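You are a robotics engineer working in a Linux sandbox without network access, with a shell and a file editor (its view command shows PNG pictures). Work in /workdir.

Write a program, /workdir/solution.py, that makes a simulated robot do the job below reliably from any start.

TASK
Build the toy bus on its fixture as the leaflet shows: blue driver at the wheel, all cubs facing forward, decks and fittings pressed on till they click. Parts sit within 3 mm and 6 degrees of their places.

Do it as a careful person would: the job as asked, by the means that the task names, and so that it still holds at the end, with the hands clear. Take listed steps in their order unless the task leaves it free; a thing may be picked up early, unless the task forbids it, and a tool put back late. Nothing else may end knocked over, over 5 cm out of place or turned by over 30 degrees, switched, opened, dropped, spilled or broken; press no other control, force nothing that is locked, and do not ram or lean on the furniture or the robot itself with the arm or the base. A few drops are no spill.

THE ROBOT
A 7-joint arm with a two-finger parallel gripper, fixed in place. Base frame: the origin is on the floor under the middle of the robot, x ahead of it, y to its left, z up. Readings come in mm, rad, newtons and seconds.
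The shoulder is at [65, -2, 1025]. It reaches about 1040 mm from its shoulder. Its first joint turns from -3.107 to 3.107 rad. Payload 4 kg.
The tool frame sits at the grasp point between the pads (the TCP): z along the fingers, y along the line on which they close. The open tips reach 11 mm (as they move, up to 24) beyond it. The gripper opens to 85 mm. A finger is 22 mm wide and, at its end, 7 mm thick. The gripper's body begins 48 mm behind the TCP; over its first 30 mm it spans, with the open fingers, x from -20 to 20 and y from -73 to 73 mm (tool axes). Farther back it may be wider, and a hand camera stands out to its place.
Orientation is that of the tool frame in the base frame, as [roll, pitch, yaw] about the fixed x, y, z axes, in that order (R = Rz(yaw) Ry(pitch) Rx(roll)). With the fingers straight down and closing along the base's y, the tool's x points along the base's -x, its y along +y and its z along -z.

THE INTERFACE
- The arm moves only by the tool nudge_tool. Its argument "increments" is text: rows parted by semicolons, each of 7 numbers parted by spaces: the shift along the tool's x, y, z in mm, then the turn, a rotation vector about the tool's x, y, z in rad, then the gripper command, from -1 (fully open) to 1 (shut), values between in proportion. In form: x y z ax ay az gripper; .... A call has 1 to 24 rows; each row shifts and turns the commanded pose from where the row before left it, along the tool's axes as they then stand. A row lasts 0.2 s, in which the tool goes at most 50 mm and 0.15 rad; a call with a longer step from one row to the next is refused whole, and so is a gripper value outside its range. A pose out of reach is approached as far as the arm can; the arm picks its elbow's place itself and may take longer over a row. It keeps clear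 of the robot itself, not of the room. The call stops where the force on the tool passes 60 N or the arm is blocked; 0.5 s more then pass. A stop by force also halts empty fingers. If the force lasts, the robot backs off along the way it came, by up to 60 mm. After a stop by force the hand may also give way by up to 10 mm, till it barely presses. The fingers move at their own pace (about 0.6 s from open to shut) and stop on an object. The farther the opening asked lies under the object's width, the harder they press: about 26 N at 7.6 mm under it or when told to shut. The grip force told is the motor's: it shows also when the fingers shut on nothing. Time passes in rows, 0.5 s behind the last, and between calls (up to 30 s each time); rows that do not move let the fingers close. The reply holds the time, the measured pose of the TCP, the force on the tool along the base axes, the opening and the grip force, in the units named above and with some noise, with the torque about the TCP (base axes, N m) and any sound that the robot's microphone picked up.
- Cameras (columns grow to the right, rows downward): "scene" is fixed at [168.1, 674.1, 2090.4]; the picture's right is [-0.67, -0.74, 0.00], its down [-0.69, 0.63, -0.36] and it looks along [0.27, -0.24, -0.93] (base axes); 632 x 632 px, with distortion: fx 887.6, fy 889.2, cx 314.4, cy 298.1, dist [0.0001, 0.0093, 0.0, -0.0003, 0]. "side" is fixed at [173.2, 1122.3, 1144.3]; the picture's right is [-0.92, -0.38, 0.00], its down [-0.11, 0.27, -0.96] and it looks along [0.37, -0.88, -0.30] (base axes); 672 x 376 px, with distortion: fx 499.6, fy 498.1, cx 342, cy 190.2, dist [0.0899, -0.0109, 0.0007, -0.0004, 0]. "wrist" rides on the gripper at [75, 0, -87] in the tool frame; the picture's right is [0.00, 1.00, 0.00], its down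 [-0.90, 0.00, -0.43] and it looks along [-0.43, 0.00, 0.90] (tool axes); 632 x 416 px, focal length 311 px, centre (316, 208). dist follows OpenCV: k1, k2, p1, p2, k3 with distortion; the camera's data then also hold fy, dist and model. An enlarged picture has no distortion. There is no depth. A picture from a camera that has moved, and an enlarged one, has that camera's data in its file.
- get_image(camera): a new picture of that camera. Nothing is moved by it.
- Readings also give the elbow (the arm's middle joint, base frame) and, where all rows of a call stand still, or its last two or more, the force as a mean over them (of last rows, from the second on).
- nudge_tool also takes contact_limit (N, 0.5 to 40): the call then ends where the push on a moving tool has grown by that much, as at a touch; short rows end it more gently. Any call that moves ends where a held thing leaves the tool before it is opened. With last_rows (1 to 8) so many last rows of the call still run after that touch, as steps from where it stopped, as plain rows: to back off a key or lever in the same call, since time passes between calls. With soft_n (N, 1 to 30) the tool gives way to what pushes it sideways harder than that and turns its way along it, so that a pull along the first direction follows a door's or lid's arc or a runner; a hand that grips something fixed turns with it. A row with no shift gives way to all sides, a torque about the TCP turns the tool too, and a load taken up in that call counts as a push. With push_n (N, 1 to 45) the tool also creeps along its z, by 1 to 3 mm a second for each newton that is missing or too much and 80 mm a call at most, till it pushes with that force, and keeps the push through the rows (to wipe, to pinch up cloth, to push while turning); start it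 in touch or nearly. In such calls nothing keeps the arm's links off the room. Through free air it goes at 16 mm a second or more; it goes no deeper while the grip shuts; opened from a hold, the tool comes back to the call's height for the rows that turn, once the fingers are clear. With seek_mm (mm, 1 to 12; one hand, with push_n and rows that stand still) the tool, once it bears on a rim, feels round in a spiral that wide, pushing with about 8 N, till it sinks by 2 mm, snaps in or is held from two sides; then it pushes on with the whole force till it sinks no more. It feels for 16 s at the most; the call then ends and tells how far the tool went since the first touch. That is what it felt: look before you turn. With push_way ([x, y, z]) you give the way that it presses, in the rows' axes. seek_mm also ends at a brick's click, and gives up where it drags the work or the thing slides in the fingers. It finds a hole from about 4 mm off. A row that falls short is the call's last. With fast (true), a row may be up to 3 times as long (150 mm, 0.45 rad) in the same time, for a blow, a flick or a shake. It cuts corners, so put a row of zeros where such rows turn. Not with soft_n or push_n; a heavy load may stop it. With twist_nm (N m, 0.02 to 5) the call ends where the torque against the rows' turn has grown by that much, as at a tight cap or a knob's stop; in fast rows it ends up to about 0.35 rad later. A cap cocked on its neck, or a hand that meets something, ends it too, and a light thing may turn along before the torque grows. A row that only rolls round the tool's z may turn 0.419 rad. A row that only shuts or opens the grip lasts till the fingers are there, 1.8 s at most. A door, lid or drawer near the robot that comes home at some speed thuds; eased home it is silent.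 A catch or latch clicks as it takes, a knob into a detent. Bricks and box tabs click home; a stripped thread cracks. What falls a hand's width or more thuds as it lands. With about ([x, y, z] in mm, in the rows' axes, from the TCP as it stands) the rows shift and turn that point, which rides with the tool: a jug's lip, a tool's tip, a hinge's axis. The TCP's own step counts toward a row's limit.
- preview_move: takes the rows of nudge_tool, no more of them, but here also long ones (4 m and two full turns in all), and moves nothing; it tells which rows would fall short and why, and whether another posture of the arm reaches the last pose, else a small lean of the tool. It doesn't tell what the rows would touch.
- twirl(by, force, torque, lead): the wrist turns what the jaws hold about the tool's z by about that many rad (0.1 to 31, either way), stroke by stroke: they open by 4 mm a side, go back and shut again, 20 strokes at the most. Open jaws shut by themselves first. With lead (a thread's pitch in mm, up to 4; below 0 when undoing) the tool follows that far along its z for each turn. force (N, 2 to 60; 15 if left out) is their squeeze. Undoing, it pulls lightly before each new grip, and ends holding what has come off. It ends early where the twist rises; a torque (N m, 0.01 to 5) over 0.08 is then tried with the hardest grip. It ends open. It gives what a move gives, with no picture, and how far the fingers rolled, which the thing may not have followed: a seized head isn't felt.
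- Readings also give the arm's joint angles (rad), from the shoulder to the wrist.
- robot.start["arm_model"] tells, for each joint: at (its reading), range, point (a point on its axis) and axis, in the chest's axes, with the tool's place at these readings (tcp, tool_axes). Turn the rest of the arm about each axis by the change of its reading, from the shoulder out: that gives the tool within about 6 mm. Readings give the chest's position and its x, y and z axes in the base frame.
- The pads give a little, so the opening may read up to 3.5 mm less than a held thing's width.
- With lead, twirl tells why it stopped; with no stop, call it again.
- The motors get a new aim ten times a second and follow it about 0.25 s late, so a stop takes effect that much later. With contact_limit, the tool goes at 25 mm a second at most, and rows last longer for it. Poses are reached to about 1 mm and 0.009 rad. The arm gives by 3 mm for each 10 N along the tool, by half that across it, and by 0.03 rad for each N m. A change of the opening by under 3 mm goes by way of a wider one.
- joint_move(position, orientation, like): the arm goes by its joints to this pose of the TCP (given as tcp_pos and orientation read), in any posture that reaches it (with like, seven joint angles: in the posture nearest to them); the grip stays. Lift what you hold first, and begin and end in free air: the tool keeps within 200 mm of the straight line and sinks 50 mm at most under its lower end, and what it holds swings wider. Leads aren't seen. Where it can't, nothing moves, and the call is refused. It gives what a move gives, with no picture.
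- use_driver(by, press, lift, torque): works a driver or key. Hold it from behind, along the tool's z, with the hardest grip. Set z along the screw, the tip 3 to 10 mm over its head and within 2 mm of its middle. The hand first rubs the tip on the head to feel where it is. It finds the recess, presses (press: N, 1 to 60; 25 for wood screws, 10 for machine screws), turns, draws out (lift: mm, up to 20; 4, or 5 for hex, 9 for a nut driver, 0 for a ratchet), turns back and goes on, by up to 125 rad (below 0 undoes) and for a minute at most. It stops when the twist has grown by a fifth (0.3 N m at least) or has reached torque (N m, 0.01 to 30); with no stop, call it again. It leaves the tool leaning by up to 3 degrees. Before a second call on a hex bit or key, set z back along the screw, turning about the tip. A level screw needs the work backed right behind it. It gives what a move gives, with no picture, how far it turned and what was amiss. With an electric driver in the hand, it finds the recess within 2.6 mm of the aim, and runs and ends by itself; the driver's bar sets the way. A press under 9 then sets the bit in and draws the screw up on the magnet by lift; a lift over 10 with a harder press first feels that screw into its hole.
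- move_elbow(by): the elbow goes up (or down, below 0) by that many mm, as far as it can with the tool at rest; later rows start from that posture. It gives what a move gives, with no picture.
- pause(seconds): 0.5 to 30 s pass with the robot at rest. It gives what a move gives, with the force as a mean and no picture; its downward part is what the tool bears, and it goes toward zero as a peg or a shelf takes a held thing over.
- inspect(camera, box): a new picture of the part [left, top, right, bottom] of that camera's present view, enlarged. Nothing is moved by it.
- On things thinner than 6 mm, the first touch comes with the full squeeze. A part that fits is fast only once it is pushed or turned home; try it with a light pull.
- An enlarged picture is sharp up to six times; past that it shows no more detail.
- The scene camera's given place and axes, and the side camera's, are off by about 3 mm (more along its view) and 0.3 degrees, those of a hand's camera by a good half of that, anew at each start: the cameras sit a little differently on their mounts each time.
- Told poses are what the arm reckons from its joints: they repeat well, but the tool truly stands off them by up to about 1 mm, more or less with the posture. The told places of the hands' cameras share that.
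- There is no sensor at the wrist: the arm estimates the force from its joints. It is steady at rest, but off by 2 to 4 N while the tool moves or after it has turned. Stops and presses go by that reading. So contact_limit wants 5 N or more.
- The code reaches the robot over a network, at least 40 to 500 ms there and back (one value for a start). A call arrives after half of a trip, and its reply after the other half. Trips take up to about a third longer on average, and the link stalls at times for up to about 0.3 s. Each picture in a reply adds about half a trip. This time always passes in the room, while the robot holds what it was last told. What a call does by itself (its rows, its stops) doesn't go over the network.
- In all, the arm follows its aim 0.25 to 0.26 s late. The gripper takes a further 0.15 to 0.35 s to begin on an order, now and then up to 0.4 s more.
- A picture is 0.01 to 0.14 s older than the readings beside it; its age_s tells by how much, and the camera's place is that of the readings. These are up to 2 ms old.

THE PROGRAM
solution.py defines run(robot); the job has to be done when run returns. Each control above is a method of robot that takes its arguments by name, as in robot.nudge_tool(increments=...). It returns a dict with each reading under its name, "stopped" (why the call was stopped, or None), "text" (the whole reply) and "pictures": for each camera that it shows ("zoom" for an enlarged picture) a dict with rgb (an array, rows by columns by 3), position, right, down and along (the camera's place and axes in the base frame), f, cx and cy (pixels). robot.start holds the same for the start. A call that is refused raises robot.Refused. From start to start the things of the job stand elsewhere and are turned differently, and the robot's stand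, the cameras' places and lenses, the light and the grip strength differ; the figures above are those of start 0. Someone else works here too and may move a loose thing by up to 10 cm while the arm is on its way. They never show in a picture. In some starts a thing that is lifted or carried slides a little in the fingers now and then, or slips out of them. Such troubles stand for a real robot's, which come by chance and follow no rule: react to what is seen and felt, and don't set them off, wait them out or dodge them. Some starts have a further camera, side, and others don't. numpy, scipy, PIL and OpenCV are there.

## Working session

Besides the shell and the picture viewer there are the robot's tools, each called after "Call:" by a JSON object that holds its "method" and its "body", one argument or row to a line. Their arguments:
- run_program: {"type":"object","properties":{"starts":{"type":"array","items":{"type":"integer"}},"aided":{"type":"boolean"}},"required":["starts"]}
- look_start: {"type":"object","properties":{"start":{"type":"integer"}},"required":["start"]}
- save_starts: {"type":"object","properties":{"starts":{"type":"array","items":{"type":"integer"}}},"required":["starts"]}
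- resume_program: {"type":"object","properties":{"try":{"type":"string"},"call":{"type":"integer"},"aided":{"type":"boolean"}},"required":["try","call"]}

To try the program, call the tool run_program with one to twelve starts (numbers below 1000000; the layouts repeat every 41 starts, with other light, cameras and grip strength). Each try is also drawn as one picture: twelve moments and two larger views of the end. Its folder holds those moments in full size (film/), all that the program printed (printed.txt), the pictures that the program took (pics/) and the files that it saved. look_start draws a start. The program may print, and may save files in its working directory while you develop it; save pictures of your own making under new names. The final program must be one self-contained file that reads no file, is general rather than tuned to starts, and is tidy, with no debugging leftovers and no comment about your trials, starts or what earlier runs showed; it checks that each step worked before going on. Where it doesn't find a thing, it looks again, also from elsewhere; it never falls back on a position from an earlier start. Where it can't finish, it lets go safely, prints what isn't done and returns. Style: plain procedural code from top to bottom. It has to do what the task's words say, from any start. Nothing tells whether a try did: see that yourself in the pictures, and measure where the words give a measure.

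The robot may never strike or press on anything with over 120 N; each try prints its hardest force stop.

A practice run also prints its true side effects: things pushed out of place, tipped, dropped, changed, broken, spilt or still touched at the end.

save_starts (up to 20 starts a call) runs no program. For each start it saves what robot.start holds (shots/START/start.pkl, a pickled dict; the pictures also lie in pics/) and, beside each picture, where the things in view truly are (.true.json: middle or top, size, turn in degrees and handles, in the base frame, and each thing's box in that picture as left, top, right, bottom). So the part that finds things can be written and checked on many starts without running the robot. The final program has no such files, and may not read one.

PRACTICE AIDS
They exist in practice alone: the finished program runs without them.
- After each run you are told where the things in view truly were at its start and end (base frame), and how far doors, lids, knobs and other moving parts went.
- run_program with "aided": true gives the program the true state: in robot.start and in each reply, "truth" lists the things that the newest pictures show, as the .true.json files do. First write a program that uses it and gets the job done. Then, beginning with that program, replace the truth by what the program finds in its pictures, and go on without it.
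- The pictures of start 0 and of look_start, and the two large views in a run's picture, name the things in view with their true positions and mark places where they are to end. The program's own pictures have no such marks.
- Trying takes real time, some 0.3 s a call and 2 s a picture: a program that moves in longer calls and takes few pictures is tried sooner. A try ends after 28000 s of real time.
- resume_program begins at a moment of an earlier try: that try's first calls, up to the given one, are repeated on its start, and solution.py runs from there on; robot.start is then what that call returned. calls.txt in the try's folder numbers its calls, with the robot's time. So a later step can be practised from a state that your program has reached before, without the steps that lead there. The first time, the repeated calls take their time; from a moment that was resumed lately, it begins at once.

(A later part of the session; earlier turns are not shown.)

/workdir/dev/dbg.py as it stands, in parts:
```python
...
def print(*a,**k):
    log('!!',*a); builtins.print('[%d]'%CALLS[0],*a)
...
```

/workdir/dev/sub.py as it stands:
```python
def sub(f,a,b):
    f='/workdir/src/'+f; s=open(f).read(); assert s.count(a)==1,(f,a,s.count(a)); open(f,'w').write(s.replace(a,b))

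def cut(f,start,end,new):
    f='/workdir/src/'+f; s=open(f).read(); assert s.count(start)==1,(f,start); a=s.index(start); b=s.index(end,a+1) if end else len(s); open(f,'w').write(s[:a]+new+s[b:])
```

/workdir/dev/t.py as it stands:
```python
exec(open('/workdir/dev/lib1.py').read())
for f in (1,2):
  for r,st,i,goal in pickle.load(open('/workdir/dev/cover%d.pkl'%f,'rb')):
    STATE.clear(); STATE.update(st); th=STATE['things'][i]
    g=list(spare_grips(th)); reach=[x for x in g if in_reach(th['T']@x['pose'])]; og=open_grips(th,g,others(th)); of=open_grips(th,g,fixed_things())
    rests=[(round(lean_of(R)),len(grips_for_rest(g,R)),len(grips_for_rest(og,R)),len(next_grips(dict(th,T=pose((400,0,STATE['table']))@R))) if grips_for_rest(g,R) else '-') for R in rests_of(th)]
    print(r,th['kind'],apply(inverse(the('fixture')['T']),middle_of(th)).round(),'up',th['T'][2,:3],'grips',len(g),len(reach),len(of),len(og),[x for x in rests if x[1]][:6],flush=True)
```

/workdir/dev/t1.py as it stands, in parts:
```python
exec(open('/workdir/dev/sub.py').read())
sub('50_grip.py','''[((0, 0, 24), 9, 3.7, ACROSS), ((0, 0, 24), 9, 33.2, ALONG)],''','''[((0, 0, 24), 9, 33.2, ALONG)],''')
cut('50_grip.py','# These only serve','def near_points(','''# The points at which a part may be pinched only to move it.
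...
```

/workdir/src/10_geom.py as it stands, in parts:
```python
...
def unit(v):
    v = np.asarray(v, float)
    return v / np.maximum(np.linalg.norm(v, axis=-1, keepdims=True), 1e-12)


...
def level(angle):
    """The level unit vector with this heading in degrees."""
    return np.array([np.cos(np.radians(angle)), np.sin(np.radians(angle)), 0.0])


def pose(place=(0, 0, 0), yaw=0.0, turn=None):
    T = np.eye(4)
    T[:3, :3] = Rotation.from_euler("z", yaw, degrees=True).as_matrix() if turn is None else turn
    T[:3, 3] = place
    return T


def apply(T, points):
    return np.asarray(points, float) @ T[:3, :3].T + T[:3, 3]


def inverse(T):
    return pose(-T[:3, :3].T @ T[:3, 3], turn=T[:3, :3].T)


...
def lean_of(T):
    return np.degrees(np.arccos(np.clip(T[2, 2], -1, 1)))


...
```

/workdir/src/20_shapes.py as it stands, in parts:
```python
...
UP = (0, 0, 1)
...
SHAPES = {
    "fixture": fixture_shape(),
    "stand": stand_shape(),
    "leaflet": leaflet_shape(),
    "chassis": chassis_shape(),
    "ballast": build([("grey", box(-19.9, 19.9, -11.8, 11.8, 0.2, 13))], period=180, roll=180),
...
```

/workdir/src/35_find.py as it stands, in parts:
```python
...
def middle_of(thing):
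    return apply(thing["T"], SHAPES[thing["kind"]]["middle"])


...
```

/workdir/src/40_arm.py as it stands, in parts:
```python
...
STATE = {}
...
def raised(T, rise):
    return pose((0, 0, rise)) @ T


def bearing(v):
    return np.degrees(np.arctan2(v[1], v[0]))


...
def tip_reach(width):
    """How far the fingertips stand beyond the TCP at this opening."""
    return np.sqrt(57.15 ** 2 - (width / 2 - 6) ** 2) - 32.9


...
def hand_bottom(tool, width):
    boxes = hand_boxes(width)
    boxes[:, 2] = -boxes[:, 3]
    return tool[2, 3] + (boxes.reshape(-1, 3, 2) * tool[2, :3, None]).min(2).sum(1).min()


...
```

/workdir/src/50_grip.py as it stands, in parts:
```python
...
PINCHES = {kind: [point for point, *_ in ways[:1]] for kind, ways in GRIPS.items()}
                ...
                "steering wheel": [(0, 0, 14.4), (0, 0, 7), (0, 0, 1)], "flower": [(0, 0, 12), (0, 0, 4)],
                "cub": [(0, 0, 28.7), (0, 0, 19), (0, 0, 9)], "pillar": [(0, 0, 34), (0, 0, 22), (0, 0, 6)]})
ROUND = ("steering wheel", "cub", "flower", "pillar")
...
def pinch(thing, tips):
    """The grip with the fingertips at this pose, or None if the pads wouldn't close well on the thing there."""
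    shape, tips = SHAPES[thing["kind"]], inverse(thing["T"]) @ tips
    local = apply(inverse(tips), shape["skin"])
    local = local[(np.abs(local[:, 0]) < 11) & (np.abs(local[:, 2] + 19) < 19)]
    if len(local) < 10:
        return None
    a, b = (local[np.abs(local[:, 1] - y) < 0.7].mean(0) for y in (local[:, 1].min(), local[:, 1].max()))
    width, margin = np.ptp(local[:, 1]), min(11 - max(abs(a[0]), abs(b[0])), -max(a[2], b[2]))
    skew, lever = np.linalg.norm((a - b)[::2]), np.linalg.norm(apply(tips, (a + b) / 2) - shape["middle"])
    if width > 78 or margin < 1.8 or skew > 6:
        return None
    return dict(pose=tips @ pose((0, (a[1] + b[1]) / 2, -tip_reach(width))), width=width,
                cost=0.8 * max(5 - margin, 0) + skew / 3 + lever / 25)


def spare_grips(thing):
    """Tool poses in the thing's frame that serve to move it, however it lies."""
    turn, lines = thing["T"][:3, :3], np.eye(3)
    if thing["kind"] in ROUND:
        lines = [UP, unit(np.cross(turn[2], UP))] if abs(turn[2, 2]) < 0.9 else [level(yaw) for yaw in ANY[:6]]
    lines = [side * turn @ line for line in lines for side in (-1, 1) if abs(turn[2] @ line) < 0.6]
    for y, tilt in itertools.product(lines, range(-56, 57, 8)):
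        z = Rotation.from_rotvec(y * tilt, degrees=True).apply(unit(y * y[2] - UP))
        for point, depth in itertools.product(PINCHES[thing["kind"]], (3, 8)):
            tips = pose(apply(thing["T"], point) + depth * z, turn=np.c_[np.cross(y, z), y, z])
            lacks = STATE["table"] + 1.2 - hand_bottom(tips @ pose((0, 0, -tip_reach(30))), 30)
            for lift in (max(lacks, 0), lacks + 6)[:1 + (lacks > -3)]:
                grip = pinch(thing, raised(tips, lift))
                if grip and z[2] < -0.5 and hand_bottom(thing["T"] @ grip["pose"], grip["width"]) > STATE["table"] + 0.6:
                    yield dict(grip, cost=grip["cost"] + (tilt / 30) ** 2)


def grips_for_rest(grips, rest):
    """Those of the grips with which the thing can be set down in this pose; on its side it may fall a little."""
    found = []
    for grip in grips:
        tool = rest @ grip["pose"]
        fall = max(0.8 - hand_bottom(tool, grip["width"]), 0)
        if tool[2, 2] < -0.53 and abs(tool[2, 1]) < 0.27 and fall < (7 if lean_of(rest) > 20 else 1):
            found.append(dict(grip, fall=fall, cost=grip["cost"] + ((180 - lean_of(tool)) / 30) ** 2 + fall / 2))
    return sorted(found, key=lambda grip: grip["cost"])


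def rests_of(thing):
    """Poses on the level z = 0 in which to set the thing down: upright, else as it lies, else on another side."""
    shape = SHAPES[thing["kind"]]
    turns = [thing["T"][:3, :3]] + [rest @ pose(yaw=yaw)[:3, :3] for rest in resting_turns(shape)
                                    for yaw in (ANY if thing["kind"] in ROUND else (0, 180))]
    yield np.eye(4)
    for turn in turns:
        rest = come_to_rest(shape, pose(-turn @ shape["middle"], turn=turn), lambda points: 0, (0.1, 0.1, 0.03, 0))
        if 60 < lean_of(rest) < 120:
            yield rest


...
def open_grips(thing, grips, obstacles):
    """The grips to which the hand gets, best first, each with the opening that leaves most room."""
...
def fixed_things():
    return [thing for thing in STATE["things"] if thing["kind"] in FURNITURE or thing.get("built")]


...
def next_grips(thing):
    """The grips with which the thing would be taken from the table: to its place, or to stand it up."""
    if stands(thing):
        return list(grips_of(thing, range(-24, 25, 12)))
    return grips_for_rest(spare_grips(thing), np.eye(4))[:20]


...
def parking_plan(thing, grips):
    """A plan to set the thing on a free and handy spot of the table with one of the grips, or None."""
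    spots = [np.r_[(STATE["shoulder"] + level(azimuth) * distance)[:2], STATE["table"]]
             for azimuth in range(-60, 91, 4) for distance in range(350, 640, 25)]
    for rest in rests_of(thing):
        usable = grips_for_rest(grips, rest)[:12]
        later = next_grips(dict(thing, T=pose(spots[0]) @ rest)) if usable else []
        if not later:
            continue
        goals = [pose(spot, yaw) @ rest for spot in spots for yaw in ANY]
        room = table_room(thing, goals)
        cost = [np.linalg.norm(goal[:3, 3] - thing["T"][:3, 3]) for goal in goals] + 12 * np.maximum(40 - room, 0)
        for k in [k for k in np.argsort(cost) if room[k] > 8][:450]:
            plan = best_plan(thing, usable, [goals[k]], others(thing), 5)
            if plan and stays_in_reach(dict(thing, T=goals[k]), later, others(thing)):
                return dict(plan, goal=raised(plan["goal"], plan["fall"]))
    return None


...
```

```bash
cd /workdir; cat > dev/e.py <<'EOF'
exec(open('/workdir/dev/sub.py').read())
cut('50_grip.py','''        for point, depth in itertools.product(PINCHES''','def rests_of','''        for point, depth in itertools.product(PINCHES[thing["kind"]], (3, 8)):
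            tips = pose(apply(thing["T"], point) + depth * z, turn=np.c_[np.cross(y, z), y, z])
            tool = tips @ pose((0, 0, -tip_reach(30)))
            lift = max(STATE["table"] + 1.2 - hand_bottom(tool, 30), 0)
            headward = 0.8 - hand_bottom(inverse(thing["T"]) @ raised(tool, lift), 30)
            shifts = [(lift, 0)] + [(lift + 6, 0)] * (tool[2, 3] < STATE["table"] + 40) + [(lift, headward)] * (0 < headward < 20)
            for up, on in shifts if z[2] < -0.5 else ():
                grip = pinch(thing, pose(np.array(UP) * up + turn[:, 2] * on) @ tips)
                if grip and hand_bottom(thing["T"] @ grip["pose"], grip["width"]) > STATE["table"] + 0.6:
                    yield dict(grip, cost=grip["cost"] + (tilt / 30) ** 2)


def grips_for_rest(thing, grips, rest):
    """Those of the grips with which the thing can be set down in this pose; unless it may topple, it may fall a little."""
    size, found = np.ptp(SHAPES[thing["kind"]]["corners"], axis=0), []
    for grip in grips:
        tool = rest @ grip["pose"]
        fall = max(0.8 - hand_bottom(tool, grip["width"]), 0)
        if tool[2, 2] < -0.53 and abs(tool[2, 1]) < 0.27 and fall < (12 if lean_of(rest) > 20 or size[2] < size[0] else 1.5):
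            found.append(dict(grip, fall=fall, cost=grip["cost"] + ((180 - lean_of(tool)) / 30) ** 2 + fall / 2))
    return sorted(found, key=lambda grip: grip["cost"])


''')
sub('50_grip.py','grips_for_rest(spare_grips(thing), np.eye(4))','grips_for_rest(thing, spare_grips(thing), np.eye(4))')
sub('50_grip.py','grips_for_rest(grips, rest)[:12]','grips_for_rest(thing, grips, rest)[:12]')
sub('50_grip.py','''"pillar": [(0, 0, 34), (0, 0, 22), (0, 0, 6)]})''','''"pillar": [(0, 0, 34), (0, 0, 22), (0, 0, 6)],
                "windscreen": [(0, 0, z) for z in (24, 18, 12, 5)]})''')
sub('50_grip.py','margin < 1.8','margin < 1.4')
EOF
python3 dev/e.py; sed -i 's/grips_for_rest(g,R)/grips_for_rest(th,g,R)/g; s/grips_for_rest(og,R)/grips_for_rest(th,og,R)/g' dev/t.py; cat >> dev/t.py <<'EOF'
    if not of:
        for k in sorted(set(t['kind'] for t in fixed_things())):
            print('      ',k,len(open_grips(th,g,[t for t in fixed_things() if t['kind']==k])),end='')
        print('  none',len(open_grips(th,g,[])), 'dist',np.linalg.norm((middle_of(th)-STATE['shoulder'])[:2]))
    else:
        s=grips_for_rest(th,g,np.eye(4))
        for x in s[:3]: print('      ',round(180-lean_of(th['T']@x['pose'])),'w %.1f fall %.1f cost %.1f'%(x['width'],x['fall'],x['cost']),x['pose'][:3,3])
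EOF
python3 dev/t.py
```

```text
Traceback (most recent call last):
  File "/workdir/dev/t.py", line 5, in <module>
    g=list(spare_grips(th)); reach=[x for x in g if in_reach(th['T']@x['pose'])]; og=open_grips(th,g,others(th)); of=open_grips(th,g,fixed_things())
  File "<string>", line 85, in spare_grips
TypeError: can't multiply sequence by non-int of type 'numpy.bool'
```

```bash
cd /workdir; cat > dev/e.py <<'EOF'
exec(open('/workdir/dev/sub.py').read())
cut('50_grip.py','''        for point, depth in itertools.product(PINCHES''','def grips_for_rest','''        for point, depth in itertools.product(PINCHES[thing["kind"]], (3, 8) if z[2] < -0.5 else ()):
            for tips in off_the_table(thing, pose(apply(thing["T"], point) + depth * z, turn=np.c_[np.cross(y, z), y, z])):
                grip = pinch(thing, tips)
                if grip and hand_bottom(thing["T"] @ grip["pose"], grip["width"]) > STATE["table"] + 0.6:
                    yield dict(grip, cost=grip["cost"] + (tilt / 30) ** 2)


''')
sub('50_grip.py','''def spare_grips(thing):''','''def off_the_table(thing, tips):
    """The fingertips' pose shifted clear of the table: as the thing lies, and also as it would stand."""
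    back = pose((0, 0, -tip_reach(30)))
    lacks = STATE["table"] + 1.2 - hand_bottom(tips @ back, 30)
    tips = raised(tips, max(lacks, 0))
    yield tips
    if lacks > -3:
        yield raised(tips, 6)
    lacks = 0.8 - hand_bottom(inverse(thing["T"]) @ tips @ back, 30)
    if 0 < lacks < 20:
        yield pose(lacks * thing["T"][:3, 2]) @ tips


def spare_grips(thing):''')
EOF
python3 dev/e.py; python3 dev/t.py
```

```text
014_start6 flower [92. 30. 16.] up [-0.76 -0.25 -0.6 ] grips 88 55 0 0 [(74, 43, 0, 20)]
       ballast 55       bonnet 2       chassis 0       cub 45       fixture 0       leaflet 55       lower deck 0       stand 52       steering wheel 37       wheel set 35  none 55 dist 590.910955333646
014_start6 windscreen [-43. 199.   4.] up [ 0.99 -0.   -0.11] grips 96 38 27 27 [(0, 6, 0, 10), (96, 96, 27, 6), (96, 96, 27, 6), (90, 4, 0, 20)]
       56 w 33.2 fall 0.0 cost 8.1 [20.73  0.   25.66]
       48 w 33.2 fall 0.0 cost 8.2 [22.19 -0.   24.49]
       48 w 33.2 fall 0.0 cost 8.2 [22.19 -0.   24.49]
014_start8 windscreen [ -65. -138.    4.] up [ 0.99  0.   -0.11] grips 97 89 87 87 [(0, 8, 6, 10), (96, 97, 87, 8), (96, 97, 87, 6), (90, 3, 0, 20)]
       56 w 33.2 fall 0.0 cost 8.1 [20.71  0.   25.66]
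       48 w 33.2 fall 0.0 cost 8.2 [22.17 -0.   24.5 ]
       48 w 33.2 fall 0.0 cost 8.2 [22.17 -0.   24.5 ]
014_start14 cub [ 1. 59. 15.] up [0.38 0.89 0.26] grips 381 177 0 0 [(0, 50, 0, 10), (87, 352, 0, 20), (89, 58, 0, 20), (87, 99, 0, 20), (86, 146, 0, 20), (87, 350, 0, 20)]
       ballast 125       chassis 114       cub 14       fixture 127       leaflet 173       lower deck 0       stand 173       steering wheel 139       wheel set 105  none 173 dist 674.2791392777739
014_start14 windscreen [-152.  -19.    6.] up [ 0.97 -0.   -0.26] grips 215 112 66 66 [(0, 10, 10, 10), (96, 196, 66, 6), (96, 196, 66, 6)]
       56 w 33.2 fall 0.1 cost 8.1 [20.56 -0.   24.39]
       56 w 33.2 fall 0.0 cost 8.4 [20.99 -0.   25.52]
       56 w 33.2 fall 0.6 cost 8.4 [20.56 -0.   23.92]
014_start14 windscreen [-119.   42.    7.] up [ 0.97  0.15 -0.21] grips 185 32 2 2 [(0, 6, 0, 10), (96, 172, 2, 10), (96, 175, 2, 6), (90, 12, 0, 20)]
       56 w 33.2 fall 0.0 cost 8.6 [21.48  0.   24.86]
       56 w 33.2 fall 0.0 cost 8.7 [21.75  0.   26.28]
       56 w 33.2 fall 0.3 cost 8.8 [21.48  0.   24.58]
014_start15 windscreen [-138.   41.    4.] up [ 0.99 -0.   -0.11] grips 95 63 2 2 [(0, 6, 0, 10), (96, 95, 2, 6), (96, 95, 2, 6), (90, 4, 0, 20)]
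       56 w 33.2 fall 0.0 cost 8.1 [20.73  0.   25.66]
       48 w 33.2 fall 0.0 cost 8.2 [22.19  0.   24.49]
       48 w 33.2 fall 0.0 cost 8.2 [22.19  0.   24.49]
014_start16 chassis [-87.  15.  26.] up [ 0.07 -0.21  0.98] grips 596 1 0 0 [(0, 563, 0, 30)]
       fixture 0       leaflet 0       stand 0  none 0 dist 687.6087315634029
014_start16 flower [-77. -93.   8.] up [ 0.  0. -1.] grips 598 434 264 264 [(80, 4, 0, 20), (74, 4, 0, 20), (80, 6, 0, 20), (78, 6, 0, 20), (76, 4, 0, 20), (80, 4, 0, 20)]
014_start16 cub [ 3. 81. 10.] up [-0.85  0.52  0.02] grips 543 205 0 0 [(0, 42, 0, 10), (89, 543, 0, 20), (87, 207, 0, 20), (89, 543, 0, 20), (87, 222, 0, 20), (86, 171, 0, 20)]
       ballast 140       chassis 159       fixture 125       leaflet 188       lower deck 3       stand 188       steering wheel 137       wheel set 96  none 188 dist 710.7010324309045
014_start18 windscreen [17. 62.  6.] up [0.99 0.01 0.12] grips 274 101 3 3 [(0, 62, 0, 10), (96, 243, 3, 8), (96, 241, 3, 6), (90, 16, 0, 20), (90, 1, 0, 20)]
       32 w 33.2 fall 0.0 cost 5.2 [19.19  0.   31.2 ]
       32 w 33.2 fall 0.0 cost 5.2 [19.19  0.   31.2 ]
       48 w 33.2 fall 0.0 cost 5.2 [16.58  0.   37.48]
014_start19 windscreen [48. 98.  4.] up [-0.99 -0.   -0.11] grips 138 116 49 49 [(0, 12, 0, 10), (96, 138, 49, 12), (96, 138, 49, 12), (90, 6, 0, 20)]
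       56 w 33.2 fall 0.0 cost 7.6 [-20.71   0.    25.67]
       48 w 33.2 fall 0.0 cost 7.9 [-22.17   0.    24.5 ]
       48 w 33.2 fall 0.0 cost 7.9 [-22.17   0.    24.5 ]
014_start19 steering wheel [ -7. -48.  13.] up [ 0.83 -0.48  0.27] grips 522 192 0 0 [(0, 109, 0, 60), (76, 508, 0, 20), (76, 53, 0, 20), (76, 130, 0, 20), (76, 213, 0, 20), (76, 508, 0, 20)]
       ballast 139       chassis 62       fixture 122       leaflet 188       lower deck 3       stand 188       wheel set 72  none 188 dist 423.0077549270273
014_start2 ballast [-217. -130.   12.] up [-0.  1.  0.] grips 220 128 124 122 [(0, 40, 6, 20), (90, 220, 122, 20), (90, 22, 22, 20), (90, 26, 20, 20), (90, 220, 122, 20)]
       48 w 39.8 fall 0.0 cost 4.7 [-0.   12.65 24.91]
       48 w 39.8 fall 0.0 cost 4.7 [-0.   12.65 24.91]
       48 w 39.8 fall 0.0 cost 4.7 [-0.   13.07 24.91]
```

```bash
cd /workdir; cat > dev/e.py <<'EOF'
exec(open('/workdir/dev/sub.py').read())
cut('50_grip.py','''def spare_grips(thing):''','''        z = Rotation.from_rotvec(y * tilt''','''def closing_lines(thing):
    """The directions along which the fingers may close on the thing as it lies."""
    turn, is_round = thing["T"][:3, :3], thing["kind"] in ROUND
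    if is_round:
        own = [turn[:, 2], unit(np.cross(UP, turn[:, 2]))] if abs(turn[2, 2]) < 0.9 else list(turn.T)
    else:
        own = list(turn.T)
    own = [line for line in own if abs(line[2]) < 0.6]
    lines = own + [unit(line * [1, 1, 0]) for line in own if abs(line[2]) > 0.08]
    lines += [level(bearing(own[0]) + yaw) for yaw in (30, 60, 120, 150) if is_round]
    return lines + [-line for line in lines]


def spare_grips(thing):
    """Tool poses in the thing's frame that serve to move it, however it lies."""
    for y, tilt in itertools.product(closing_lines(thing), range(-56, 57, 8)):
''')
sub('50_grip.py','''    turn, is_round = thing["T"][:3, :3], thing["kind"] in ROUND
    if is_round:
        own = [turn[:, 2], unit(np.cross(UP, turn[:, 2]))] if abs(turn[2, 2]) < 0.9 else list(turn.T)
    else:
        own = list(turn.T)
    own = [line for line in own if abs(line[2]) < 0.6]
''','''    own, is_round = thing["T"][:3, :3].T, thing["kind"] in ROUND
    if is_round and abs(own[2, 2]) < 0.9:
        own = [own[2], unit(np.cross(UP, own[2]))]
    own = [line for line in own if abs(line[2]) < 0.6]
''')
EOF
python3 dev/e.py; sed -i 's/cover%d.pkl.%seed/cover%d.pkl'"'"'%seed/' dev/cover.py
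export OMP_NUM_THREADS=1 OPENBLAS_NUM_THREADS=1
(timeout 570 python3 dev/cover.py 1 9 014_start6 014_start8 014_start9 014_start13 014_start14 > dev/c1.txt 2>&1 &) ; timeout 570 python3 dev/cover.py 2 9 014_start15 014_start16 014_start18 014_start19 014_start2 > dev/c2.txt 2>&1; cat dev/c1.txt dev/c2.txt | wc -l;  cat dev/c1.txt dev/c2.txt | grep -E "FAIL|rake|windscreen|Error|line " | cut -c1-200
```

```text
90
FAIL 014_start6 step 10 flower rel [92. 30. 16.] lean 127 low 6 ['the flower offers no grip'] 19s
OK   014_start6 step 16 windscreen rel [-43. 199.   4.] lean 96 low 0 ['move windscreen->96', 'move windscreen->0'] 3s
OK   014_start6 step 16 windscreen rel [-16.  48.  21.] lean 3 low 5 ['move windscreen->0'] 10s
OK   014_start8 step 16 windscreen rel [ -65. -138.    4.] lean 96 low -0 ['move windscreen->0'] 1s
FAIL 014_start14 step 8 cub rel [ 1. 59. 15.] lean 75 low 0 ['the cub offers no grip'] 28s
OK   014_start14 step 16 windscreen rel [-152.  -19.    6.] lean 105 low -0 ['move windscreen->0'] 3s
OK   014_start14 step 16 windscreen rel [-119.   42.    7.] lean 102 low 0 ['move windscreen->96', 'move windscreen->0'] 2s
OK   014_start15 step 16 windscreen rel [-138.   41.    4.] lean 96 low 0 ['move windscreen->96', 'move windscreen->0'] 3s
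OK   014_start15 step 19 cub rel [28. 59. 13.] lean 109 low 0 ['rake 125', 'move cub->0'] 25s
OK   014_start15 step 16 windscreen rel [-102.  -44.    9.] lean 101 low 4 ['move windscreen->0'] 6s
OK   014_start16 step 15 upper deck rel [-272.  108.    8.] lean 0 low -0 ['rake 45', 'move upper deck->0'] 3s
OK   014_start16 step 9 bonnet rel [-32. 118.  19.] lean 90 low -0 ['rake 225', 'move bonnet->90', 'move bonnet->0'] 3s
FAIL 014_start16 step 6 cub rel [ 3. 81. 10.] lean 89 low -0 ['the cub offers no grip'] 12s
OK   014_start18 step 16 windscreen rel [17. 62.  6.] lean 83 low 0 ['move windscreen->96', 'move windscreen->0'] 9s
OK   014_start18 step 9 bonnet rel [ 39. -77.  22.] lean 64 low -0 ['rake 165', 'move bonnet->0'] 6s
OK   014_start19 step 16 windscreen rel [48. 98.  4.] lean 96 low -0 ['move windscreen->96', 'move windscreen->0'] 5s
```

```bash
cd /workdir && ls && ls src dev runs | head -120 && wc -l src/*.py && cat dev/mk.sh
```

```text
__pycache__
dev
pics
runs
shots
solution.py
src
start0
dev:
all.sh
c1.txt
c2.txt
cam.py
cover.py
cover1.pkl
cover2.pkl
d0.py
dbg.py
e.py
e1.py
e2.py
e3.py
e4.py
f1.py
f2.py
f3.py
fit1.pkl
fit2.pkl
fit3.pkl
geo10.pkl
k.py
lg.sh
lib0.py
lib1.py
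lying.pkl
m1.png
m2.png
mk.sh
models.py
mont.py
p0.py
p1.py
pall.sh
rect.py
sheet.py
src_013
st.py
sub.py
t.py
t1.py
t10.png
t19.png
t2.py
t3.py
v.py
worlds.pkl

runs:
002_start0
003_start0
004_start0
005_start10
006_start10
007_start0
007_start1
007_start2
007_start3
007_start4
007_start5
007_start6
007_start7
007_start8
007_start9
008_start10
008_start11
008_start12
008_start13
008_start14
008_start15
008_start16
008_start17
008_start18
008_start19
009_start17
010_start17
011_start17
012_start0
012_start4
013_start0
013_start1
013_start10
013_start11
013_start12
013_start2
013_start3
013_start5
013_start6
013_start7
013_start8
013_start9
014_start1
014_start12
014_start13
014_start14
014_start15
014_start16
014_start18
014_start19
014_start2
014_start6
014_start8
014_start9

src:
00_head.py
10_geom.py
20_shapes.py
30_fit.py
35_find.py
40_arm.py
45_look.py
50_grip.py
60_handle.py
70_job.py
   16 src/00_head.py
  163 src/10_geom.py
  154 src/20_shapes.py
  159 src/30_fit.py
  370 src/35_find.py
  205 src/40_arm.py
  136 src/45_look.py
  291 src/50_grip.py
  291 src/60_handle.py
  147 src/70_job.py
 1932 total
#!/bin/bash
# usage: mk.sh extra.py  -> solution.py from src + extra
cd /workdir; cat src/*.py > solution.py; for f in "$@"; do cat $f >> solution.py; done; python3 -m py_compile solution.py
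```

```bash
cd /workdir && cat src/00_head.py src/10_geom.py src/20_shapes.py src/30_fit.py
```

```text
"""Builds the toy bus on its fixture, in the order of the leaflet.

Every part is known by its shape. The scene camera finds the parts, the hand camera measures them by
fitting their edges, and each is gripped, checked in the fingers, set in, pressed home and checked again.
Lengths are in mm and angles in degrees; a pose is a 4 x 4 matrix in the base frame.
"""
import itertools
import re

import cv2
import numpy as np
from scipy.ndimage import binary_fill_holes, distance_transform_edt, median_filter
from scipy.spatial import ConvexHull
from scipy.spatial.transform import Rotation


# ---------------------------------------------------------------- geometry

def unit(v):
    v = np.asarray(v, float)
    return v / np.maximum(np.linalg.norm(v, axis=-1, keepdims=True), 1e-12)


def wrap(angle, period=360.0):
    return (angle + period / 2) % period - period / 2


def level(angle):
    """The level unit vector with this heading in degrees."""
    return np.array([np.cos(np.radians(angle)), np.sin(np.radians(angle)), 0.0])


def pose(place=(0, 0, 0), yaw=0.0, turn=None):
    T = np.eye(4)
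    T[:3, :3] = Rotation.from_euler("z", yaw, degrees=True).as_matrix() if turn is None else turn
    T[:3, 3] = place
    return T


def apply(T, points):
    return np.asarray(points, float) @ T[:3, :3].T + T[:3, 3]


def inverse(T):
    return pose(-T[:3, :3].T @ T[:3, 3], turn=T[:3, :3].T)


def twist(step):
    """The pose for a shift (mm) and a rotation vector (degrees)."""
    return pose(step[:3], turn=Rotation.from_rotvec(step[3:], degrees=True).as_matrix())


def untwist(T):
    return np.r_[T[:3, 3], Rotation.from_matrix(T[:3, :3]).as_rotvec(degrees=True)]


def yaw_of(T):
    return np.degrees(np.arctan2(T[1, 0], T[0, 0]))


def lean_of(T):
    return np.degrees(np.arccos(np.clip(T[2, 2], -1, 1)))


def circle(radius, x=0.0, y=0.0, n=24):
    a = 2 * np.pi * np.arange(n) / n
    return np.c_[x + radius * np.cos(a), y + radius * np.sin(a)]


def oblong(x0, x1, y0, y1):
    return np.array([[x0, y0], [x1, y0], [x1, y1], [x0, y1]], float)


def at_height(outline, z):
    return np.c_[outline, np.full(len(outline), float(z))]


def prism(outline, z0, z1):
    return np.vstack([at_height(outline, z0), at_height(outline, z1)])


def box(x0, x1, y0, y1, z0, z1):
    return prism(oblong(x0, x1, y0, y1), z0, z1)


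def lathe(profile, x=0.0, y=0.0, n=24):
    """Points of a turned solid; the profile lists (radius, height)."""
    return np.vstack([at_height(circle(r, x, y, n), z) for r, z in profile])


def ball(middle, radii, n=16):
    a = np.linspace(-1.45, 1.45, n // 2 + 1)
    return lathe(zip(np.cos(a), np.sin(a)), n=n) * radii + middle


def skin(faces, pitch):
    """Points about a pitch apart all over these triangles."""
    points = []
    for a, b, c in faces:
        n = int(max(np.linalg.norm(b - a), np.linalg.norm(c - a), np.linalg.norm(c - b)) / pitch) + 1
        i, j = np.triu_indices(n + 1)
        points.append(a + np.outer(i / n, b - a) + np.outer(1 - j / n, c - a))
    points = np.vstack(points)
    return points[np.unique(np.round(points / pitch), axis=0, return_index=True)[1]]


def build(solids, marks=(), period=360, roll=360):
    """A shape from convex solids (paint, points) and closed lines drawn on them (points, outward normal).

    It looks the same after a turn by the period about its z (0 for a round thing), or by the roll about its y.
    """
    corners, edges, sides, planes, paints, faces = [], [], [], [], [], []
    count = 0
    for paint, points in solids:
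        hull = ConvexHull(points)
        normals = hull.equations[:, :3]
        for i, (face, neighbours) in enumerate(zip(hull.simplices, hull.neighbors)):
            for k, j in enumerate(neighbours):
                if j > i and normals[i] @ normals[j] < 0.9999:
                    edges.append(np.delete(face, k) + count)
                    sides.append([normals[i], normals[j]])
        planes.append(np.unique(hull.equations.round(5), axis=0))
        paints.append(paint)
        faces += list(points[hull.simplices])
        corners.append(points)
        count += len(points)
    sharp = [a @ b < 0.6 for a, b in sides]
    for points, normal in marks:
        n = len(points)
        edges += [[count + i, count + (i + 1) % n] for i in range(n)]
        sides += [[unit(normal)] * 2] * n
        sharp += [True] * n
        corners.append(points)
        count += n
    corners = np.vstack(corners)
    low, high = corners.min(0), corners.max(0)
    radius = np.linalg.norm(high - low) / 2
    return dict(corners=corners, edges=np.array(edges), sides=np.array(sides), sharp=np.array(sharp),
                planes=planes, paints=np.array(paints), solids=[points for _, points in solids],
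                middle=(low + high) / 2, radius=radius, period=period, roll=roll,
                skin=skin(faces, max(1.5, radius / 40)))


def first_hits(shape, eye, points, margin=0.0):
    """Where the rays from the eye through the points enter the shape (1 is at the point), and which solid."""
    rays = (points - eye).astype(np.float32)
    nearest, solid = np.full(len(points), np.inf), np.full(len(points), -1)
    for k, planes in enumerate(shape["planes"]):
        rate = rays @ planes[:, :3].T.astype(np.float32)
        rate[np.abs(rate) < 1e-6] = 1e-6
        t = -(planes[:, :3] @ eye + planes[:, 3] + margin).astype(np.float32) / rate
        enter = np.where(rate < 0, t, 0).max(1)
        hit = (enter < np.where(rate > 0, t, np.inf).min(1)) & (enter < nearest)
        nearest[hit], solid[hit] = enter[hit], k
    return nearest, solid


def hidden(points, eye, things):
    """Which points lie behind any of the things, given as (shape, pose)."""
    behind = np.zeros(len(points), bool)
    for shape, T in things:
        back = inverse(T)
        behind |= first_hits(shape, apply(back, eye), apply(back, points), 0.12)[0] < 1
    return behind


def edge_samples(shape, eye, count):
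    """Corner pairs and fractions of points spread evenly over the edges that face the eye, and their pitch."""
    a, b = shape["corners"][shape["edges"].T]
    sight = unit(eye - a)
    facing = np.einsum("ijk,ik->ij", shape["sides"], sight)
    shown = ((facing[:, 0] > 0) != (facing[:, 1] > 0)) | (shape["sharp"] & (facing.min(1) > 0.12))
    length = np.linalg.norm(np.cross(b - a, sight), axis=1) * shown
    total = np.cumsum(length)
    along = (np.arange(count) + 0.5) * total[-1] / count
    which = np.searchsorted(total, along)
    return shape["edges"][which], 1 - (total[which] - along) / length[which], total[-1] / count


# ---------------------------------------------------------------- the things (x forward, z up from the foot)

UP = (0, 0, 1)


def nosed(half_length, half_width, corner):
    x, y = half_length, half_width
    return np.array([[-x, -y], [x - corner, -y], [x, corner - y], [x, y - corner], [x - corner, y], [-x, y]])


def peg(x, y, radius, z0, z1):
    return lathe([(radius, z0), (radius, z1 - 1), (radius - 1, z1)], x, y, 12)


def flat(outline, z):
    return at_height(outline, z), UP


def facing_front(outline, x):
    return np.c_[np.full(len(outline), float(x)), outline], (1, 0, 0)


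def on_both_sides(outline, y):
    return [(np.insert(outline, 1, side * y, axis=1), (0, side, 0)) for side in (-1, 1)]


def fixture_shape():
    solids = [("grey", box(-111.7, 111.7, -51.8, 51.8, 0, 6)), ("grey", box(-87.5, 87.5, -21.8, 21.8, 6, 15.7))]
    walls = [(-85.6, 0, 180, 26.2), (85.6, 0, 0, 14.1)]
    for side in (-1, 1):
        walls += [(-80.3, side * 26.6, side * 90, 5), (79.5, side * 20.5, side * 45, 8.3)]
        solids += [("grey", box(side * 111.7, side * 134.2, -12, 12, 0, 5.8)),
                   ("grey", lathe([(5.1, 5.8), (5.1, 6.7)], side * 124.4, 0, 16))]
    for x, y, yaw, half in walls:
        section = [(0, 6), (3.8, 6), (3.8, 20.9), (1.3, 20.9), (0, 19.1)]
        solids.append(("black", apply(pose((x, y, 0), yaw), [[a, b, z] for a, z in section for b in (-half, half)])))
    arrow = np.array([[15.8, -45.6], [27.2, -41.1], [15.8, -36.6]])
    return build(solids, [flat(oblong(-30, 30, -48.1, -34.1), 6), flat(arrow, 6)])


def stand_shape():
    solids = [("grey", box(-62, 62, -42, 42, 0, 3))]
    for s in (-1, 1):
        solids += [("grey", box(s * 62, s * 84.2, -12, 12, 0, 3)), ("grey", lathe([(5, 3), (5, 6)], s * 74.2, 0, 16))]
        solids += [("grey", box(s * 31 + t * 12, s * 31 + t * 16, -42, 42, 3, 6.4)) for t in (-1, 1)]
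    return build(solids, period=180)


def leaflet_shape():
    lean = pose(turn=Rotation.from_euler("y", -60, degrees=True).as_matrix())
    return build([("white", apply(lean, box(0, 303, -210, 210, 0, 2)))])


def chassis_shape():
    solids = [("blue", prism(nosed(85, 26, 12), 0.4, 8)), ("blue", peg(71, 0, 2.9, 8, 19)),
              ("blue", peg(-74, 0, 2.9, 8, 19))]
    prong = [(2.45, 8), (5.8, 8), (5.8, 21), (4.3, 21), (2.45, 18.3)]
    for s in (-1, 1):
        solids += [("blue", box(s * 20.5, s * 23, -12.5, 12.5, 8, 11.9)),
                   ("blue", box(-20.5, 20.5, s * 12.5, s * 15, 8, 11.9))]
        for t in (-1, 1):
            solids.append(("blue", box(s * 52 - 2.45, s * 52 + 2.45, t * 17, t * 22, 8, 12.8)))
            solids += [("blue", np.array([[s * 52 + u * a, t * y, z] for a, z in prong for y in (17, 22)]))
                       for u in (-1, 1)]
    return build(solids)


def wheel_set_shape():
    def on_axle(profile, n):
        return lathe(profile, n=n)[:, [0, 2, 1]] + [0, 0, 20]

    solids = [("white", on_axle([(6, -15.1), (6, 15.1)], 16)), ("grey", on_axle([(2, -28.2), (2, 28.2)], 10))]
    marks = []
    for s in (-1, 1):
        solids.append(("black", on_axle([(18.3, s * 28.2), (19.9, s * 29.8), (19.9, s * 36.2), (18.3, s * 37.9)], 32)))
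        marks += [(on_axle([(12.45, s * 28.2)], 24), (0, -s, 0)), (on_axle([(12.45, s * 37.9)], 24), (0, s, 0))]
    return build(solids, marks, period=180, roll=1)


def lower_deck_shape():
    solids = [("red", prism(nosed(85, 26, 12), 0.3, 30)), ("red", peg(41, 0, 2.4, 30, 37.2))]
    for side in (-1, 1):
        solids += [("red", peg(x, side * 19, 2.9, 30, 38.2)) for x in (-76, 44)]
        solids.append(("red", peg(67, side * 11, 2.4, 30, 37.2)))
    return build(solids, [flat(circle(12.4, x, 0, 32), 30) for x in (-52, -17, 18)])


def upper_deck_shape():
    outline = np.vstack([circle(5.4, x, y, 16) for x in (-63.7, 63.7) for y in (-20.7, 20.7)])
    marks = [flat(circle(12.1, x, 0, 32), 16) for x in (-39, -6, 27)]
    marks += [flat(circle(3.4, x, y, 16), 16) for x in (-60, 60) for y in (-19, 19)]
    marks += [flat(oblong(42.3, 52.3, -14.2, 14.2), 16), *on_both_sides(oblong(-60, 60, 5.2, 9), 26.1)]
    return build([("yellow", prism(outline, 0.4, 16))], marks)


def bonnet_shape():
    grille = [facing_front(oblong(-10, 10, z - 1.15, z + 1.15), 14) for z in (4.1, 7.95, 11.8)]
    return build([("yellow", prism(nosed(14, 23.9, 10.7), 0.3, 14.8)), ("yellow", peg(1.4, 0, 2.45, 14.8, 22.2))],
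                 grille)


def petals(heading, spread, z, radius, thickness):
    return [("purple", ball(level(heading + 72 * k) * spread + [0, 0, z], (radius, radius, thickness), 10))
            for k in range(5)]


def steering_wheel_shape():
    ring = [(7.9, 12.8), (8.7, 13), (9.3, 13.6), (9.5, 14.4), (9.4, 14.95), (9.1, 15.2)]
    spokes = [(apply(pose(yaw=yaw), at_height(oblong(1, 5.8, y, y), 15.2)[:2]), UP) for yaw in (0, 120, 240) for y in (-1, 1)]
    return build([("grey", lathe([(6, 0), (6, 1.2), (4.8, 3.9)])), ("grey", lathe([(4.8, 3), (4.8, 11.3)])),
                  ("grey", lathe(ring, n=30))], spokes, 120)


def pillar_shape():
    return build([("white", lathe([(6.9, 0), (6.9, 9), (5.55, 10.7)])), ("white", lathe([(5.55, 10), (5.55, 42)])),
                  ("white", lathe([(5.55, 41), (6.6, 41.8), (6.6, 42.1)])),
                  ("white", lathe([(3, 42), (3, 49), (2, 50.1)], n=16))], period=0)


def cub_shape():
    a = np.linspace(0, np.pi / 2, 5)
    middle, radii = np.array([0, 0, 28.7]), np.array([10.4, 12.4, 11.3])
    solids = [("shirt", lathe([(9.5, 0.3), (10.5, 1.3), *zip(4.4 + 6.1 * np.cos(a), 14.8 + 6.1 * np.sin(a))])),
              ("cream", ball(middle, radii, 20)), ("cream", ball((9.2, 0, 26.1), (2.7, 4.45, 3.2), 10)),
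              *petals(180, 3.75, 39.9, 3, 2.55)]
    marks = [facing_front(circle(1.35, 0, z, 8), 10.5) for z in (9, 13.5)]
    marks.append(facing_front(circle(1, n=8) * [1.2, 0.7] + [0, 27.3], 11.8))
    for side in (-1, 1):
        solids.append(("cream", ball((0, side * 9.5, 34.8), (2, 3.4, 3.4), 12)))
        eye = circle(1, n=8) * [0.7, 0.85] + [side * 4.85, 31.7]
        eye = np.c_[10.55 * np.sqrt(1 - (((eye - middle[1:]) / radii[1:]) ** 2).sum(1)), eye]
        marks.append((eye, (eye.mean(0) - middle) / radii ** 2))
    return build(solids, marks)


SHAPES = {
    "fixture": fixture_shape(),
    "stand": stand_shape(),
    "leaflet": leaflet_shape(),
    "chassis": chassis_shape(),
    "ballast": build([("grey", box(-19.9, 19.9, -11.8, 11.8, 0.2, 13))], period=180, roll=180),
    "wheel set": wheel_set_shape(),
    "lower deck": lower_deck_shape(),
    "steering wheel": steering_wheel_shape(),
    "cub": cub_shape(),
    "bonnet": bonnet_shape(),
    "flower": build([("purple", lathe([(6.05, 0.2), (6.05, 10.6)])), *petals(90, 5.3, 12, 4.05, 3.45)], period=72),
    "pillar": pillar_shape(),
    "upper deck": upper_deck_shape(),
    "windscreen": build([("grey", box(-4, 4, -13, 13, 0.2, 11)), ("cyan", box(-1.85, 1.85, -16.6, 16.6, 11.7, 30.5))],
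                        period=180),
}


# ---------------------------------------------------------------- fitting shapes to pictures

def project(view, points):
    p = apply(inverse(view["pose"]), points)
    return p[..., :2] / np.maximum(p[..., 2:], 1e-3) * view["f"] + view["centre"]


def on_level(view, pixels, z):
    """Where the rays through these pixels meet the height z."""
    flat = (np.asarray(pixels, float) - view["centre"]) / view["f"]
    rays = np.concatenate([flat, np.ones_like(flat[..., :1])], -1) @ view["pose"][:3, :3].T
    eye = view["pose"][:3, 3]
    return eye + rays * (z - eye[2]) / rays[..., 2:]


def inside(view, pixels, border=2):
    rows, columns = view["rgb"].shape[:2]
    return ((pixels >= border) & (pixels <= [columns - 1 - border, rows - 1 - border])).all(-1)


def sample(image, pixels):
    pixels = np.ascontiguousarray(pixels, np.float32)
    return cv2.remap(image, pixels, None, cv2.INTER_LINEAR, borderMode=cv2.BORDER_REPLICATE)


def slopes(view):
    """The picture's gradients of brightness and of two colour differences, and the level of their noise."""
    if "slopes" not in view:
        log = np.log(cv2.GaussianBlur(view["rgb"].astype(np.float32), (0, 0), 1.1) + 25)
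        mixed = log @ np.array([[1 / 3, 1, 0.5], [1 / 3, -1, 0.5], [1 / 3, 0, -1]], np.float32)
        gx, gy = cv2.Scharr(mixed, -1, 1, 0) / 32, cv2.Scharr(mixed, -1, 0, 1) / 32
        view["slopes"] = gx, gy, 0.004 + 2 * np.median(np.linalg.norm(gx[::3, ::3], axis=2))
    return view["slopes"]


def edge_peaks(view, pixels, normals, reach):
    """Offsets (pixels along the normals) and strengths (0 to 1) of the picture's edges near these points."""
    gx, gy, noise = slopes(view)
    steps = np.arange(-reach - 1, reach + 2)
    line = pixels[:, None] + steps[:, None] * normals[:, None]
    nx, ny = normals[:, None, :1], normals[:, None, 1:]
    sx, sy = sample(gx, line), sample(gy, line)
    across = np.linalg.norm(sx * nx + sy * ny, axis=2)
    lengthwise = np.linalg.norm(sy * nx - sx * ny, axis=2)
    left, mid, right = across[:, :-2], across[:, 1:-1], across[:, 2:]
    clean = np.maximum(mid - 1.5 * lengthwise[:, 1:-1], 0)
    strength = clean ** 2 / (clean ** 2 + noise ** 2) * clean ** 0.15 / 0.05 ** 0.15
    strength *= (mid >= left) & (mid > right) & inside(view, line[:, 1:-1])
    shift = 0.5 * (left - right) / np.minimum(left - 2 * mid + right, -1e-9)
    return steps[1:-1] + np.clip(shift, -0.5, 0.5), np.minimum(strength, 1.0)


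def trace(shape, T, view, others=(), count=400):
    """The shape's visible edge points: base frame places, pixels, normals in the picture, and their pitch."""
    eye = view["pose"][:3, 3]
    pairs, part, pitch = edge_samples(shape, apply(inverse(T), eye), count)
    a, b = apply(T, shape["corners"][pairs.T])
    points = a + (b - a) * part[:, None]
    pixels = project(view, points)
    normals = unit(project(view, points + 0.1 * unit(b - a)) - pixels) @ np.array([[0, 1], [-1, 0]])
    keep = inside(view, pixels, 4)
    if "seen" in view:
        keep[keep] = view["seen"][tuple(pixels[keep].astype(int).T[::-1])]
    keep[keep] = ~hidden(points[keep], eye, [(shape, T), *others, *view["blockers"]])
    return points[keep], pixels[keep], normals[keep], pitch


def sensitivity(view, points, normals, frame):
    """Pixels that edge points move along their normals for each mm and degree that they move in the frame."""
    base, local = project(view, points), apply(inverse(frame), points)
    moved = [project(view, apply(frame @ twist(step), local)) for step in np.eye(6) * 0.01]
    return np.stack([((m - base) * normals).sum(1) / 0.01 for m in moved], 1)


def pixels_per_mm(view, point):
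    return view["f"] / np.linalg.norm(point - view["pose"][:3, 3])


def pivot(shape, T, axes):
    return pose(apply(T, shape["middle"]), turn=axes)


def search(shape, T, views, span, others=(), axes=np.eye(3)):
    """The pose within the span (six half ranges, mm and degrees along the axes) that covers most edges."""
    span, frame = np.array(span, float), pivot(shape, T, axes)
    traced = []
    for view in views:
        points, pixels, normals, _ = trace(shape, T, view, others, 260)
        if len(points) > 10:
            traced.append((view, pixels, normals, sensitivity(view, points, normals, frame),
                           pixels_per_mm(view, frame[:3, 3])))
    if not traced:
        return T
    effect = np.max([np.percentile(np.abs(J), 85, axis=0) / scale for *_, J, scale in traced], 0) * span
    pitch = 0.3
    while np.prod(2 * np.ceil(effect / pitch) + 1) > 25000:
        pitch *= 1.1
    ranges = [np.linspace(-s, s, 2 * int(np.ceil(e / pitch)) + 1) for s, e in zip(span, effect)]
    steps = np.stack(np.meshgrid(*ranges), -1).reshape(-1, 6).astype(np.float32)
    score = np.zeros(len(steps))
    for view, pixels, normals, J, scale in traced:
        reach = int((np.abs(J) @ span).max()) + 2
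        _, strength = edge_peaks(view, pixels, normals, reach)
        width = max(1.0, 0.7 * pitch * scale)
        near = strength.copy()
        for k in range(1, min(int(2.5 * width) + 1, reach)):
            fade = np.exp(-0.5 * (k / width) ** 2)
            near[:, k:] = np.maximum(near[:, k:], fade * strength[:, :-k])
            near[:, :-k] = np.maximum(near[:, :-k], fade * strength[:, k:])
        index = (steps @ J.T.astype(np.float32) + (reach + 0.5)).astype(np.int32)
        index += np.arange(len(J), dtype=np.int32) * near.shape[1]
        score += near.astype(np.float32).ravel()[index].sum(1)
    score *= 1 - 0.03 * (steps ** 2 / np.maximum(span, 1e-6) ** 2).mean(1)
    return frame @ twist(steps[score.argmax()].astype(float)) @ inverse(frame) @ T


def match(view, pixels, normals, width):
    """For each point, the offset of the best edge within about the width, and how well it agrees (0 to 1)."""
    offsets, strength = edge_peaks(view, pixels, normals, int(3 * width) + 1)
    weight = strength * np.exp(-0.5 * (offsets / width) ** 2)
    rows, best = np.arange(len(pixels)), weight.argmax(1)
    return offsets[rows, best], weight[rows, best]


def refine(shape, T, views, slack, others=(), axes=np.eye(3), widths=(0.8, 0.5, 0.35, 0.25, 0.2, 0.2)):
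    """The pose pulled onto the nearest edges, and its agreement. Slack is the doubt in each freedom."""
    slack, total, agreement = np.maximum(slack, 1e-4), np.zeros(6), 0.0
    for width in widths:
        frame = pivot(shape, T, axes)
        normal, target, weights = np.diag(1 / slack ** 2), -total / slack ** 2, []
        for view in views:
            points, pixels, normals, _ = trace(shape, T, view, others)
            if len(points) < 10:
                continue
            scale = pixels_per_mm(view, frame[:3, 3])
            offset, weight = match(view, pixels, normals, max(width * scale, 1.0))
            J = sensitivity(view, points, normals, frame) / scale
            normal = normal + 2 * J.T @ (J * weight[:, None])
            target = target + 2 * J.T @ (weight * offset / scale)
            weights.append(weight)
        if not weights:
            return T, 0.0
        step = np.linalg.solve(normal, target)
        total += step
        T = frame @ twist(step) @ inverse(frame) @ T
        agreement = np.concatenate(weights).mean()
    return T, agreement


def evidence(shape, T, views, others=(), width=0.3):
    """The length of edges that the views bear out, less a fifth of all that should show."""
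    total = 0.0
    for view in views:
        _, pixels, normals, pitch = trace(shape, T, view, others)
        if len(pixels):
            total += pitch * (match(view, pixels, normals, max(width * pixels_per_mm(view, T[:3, 3]), 1.0))[1] - 0.2).sum()
    return total
```

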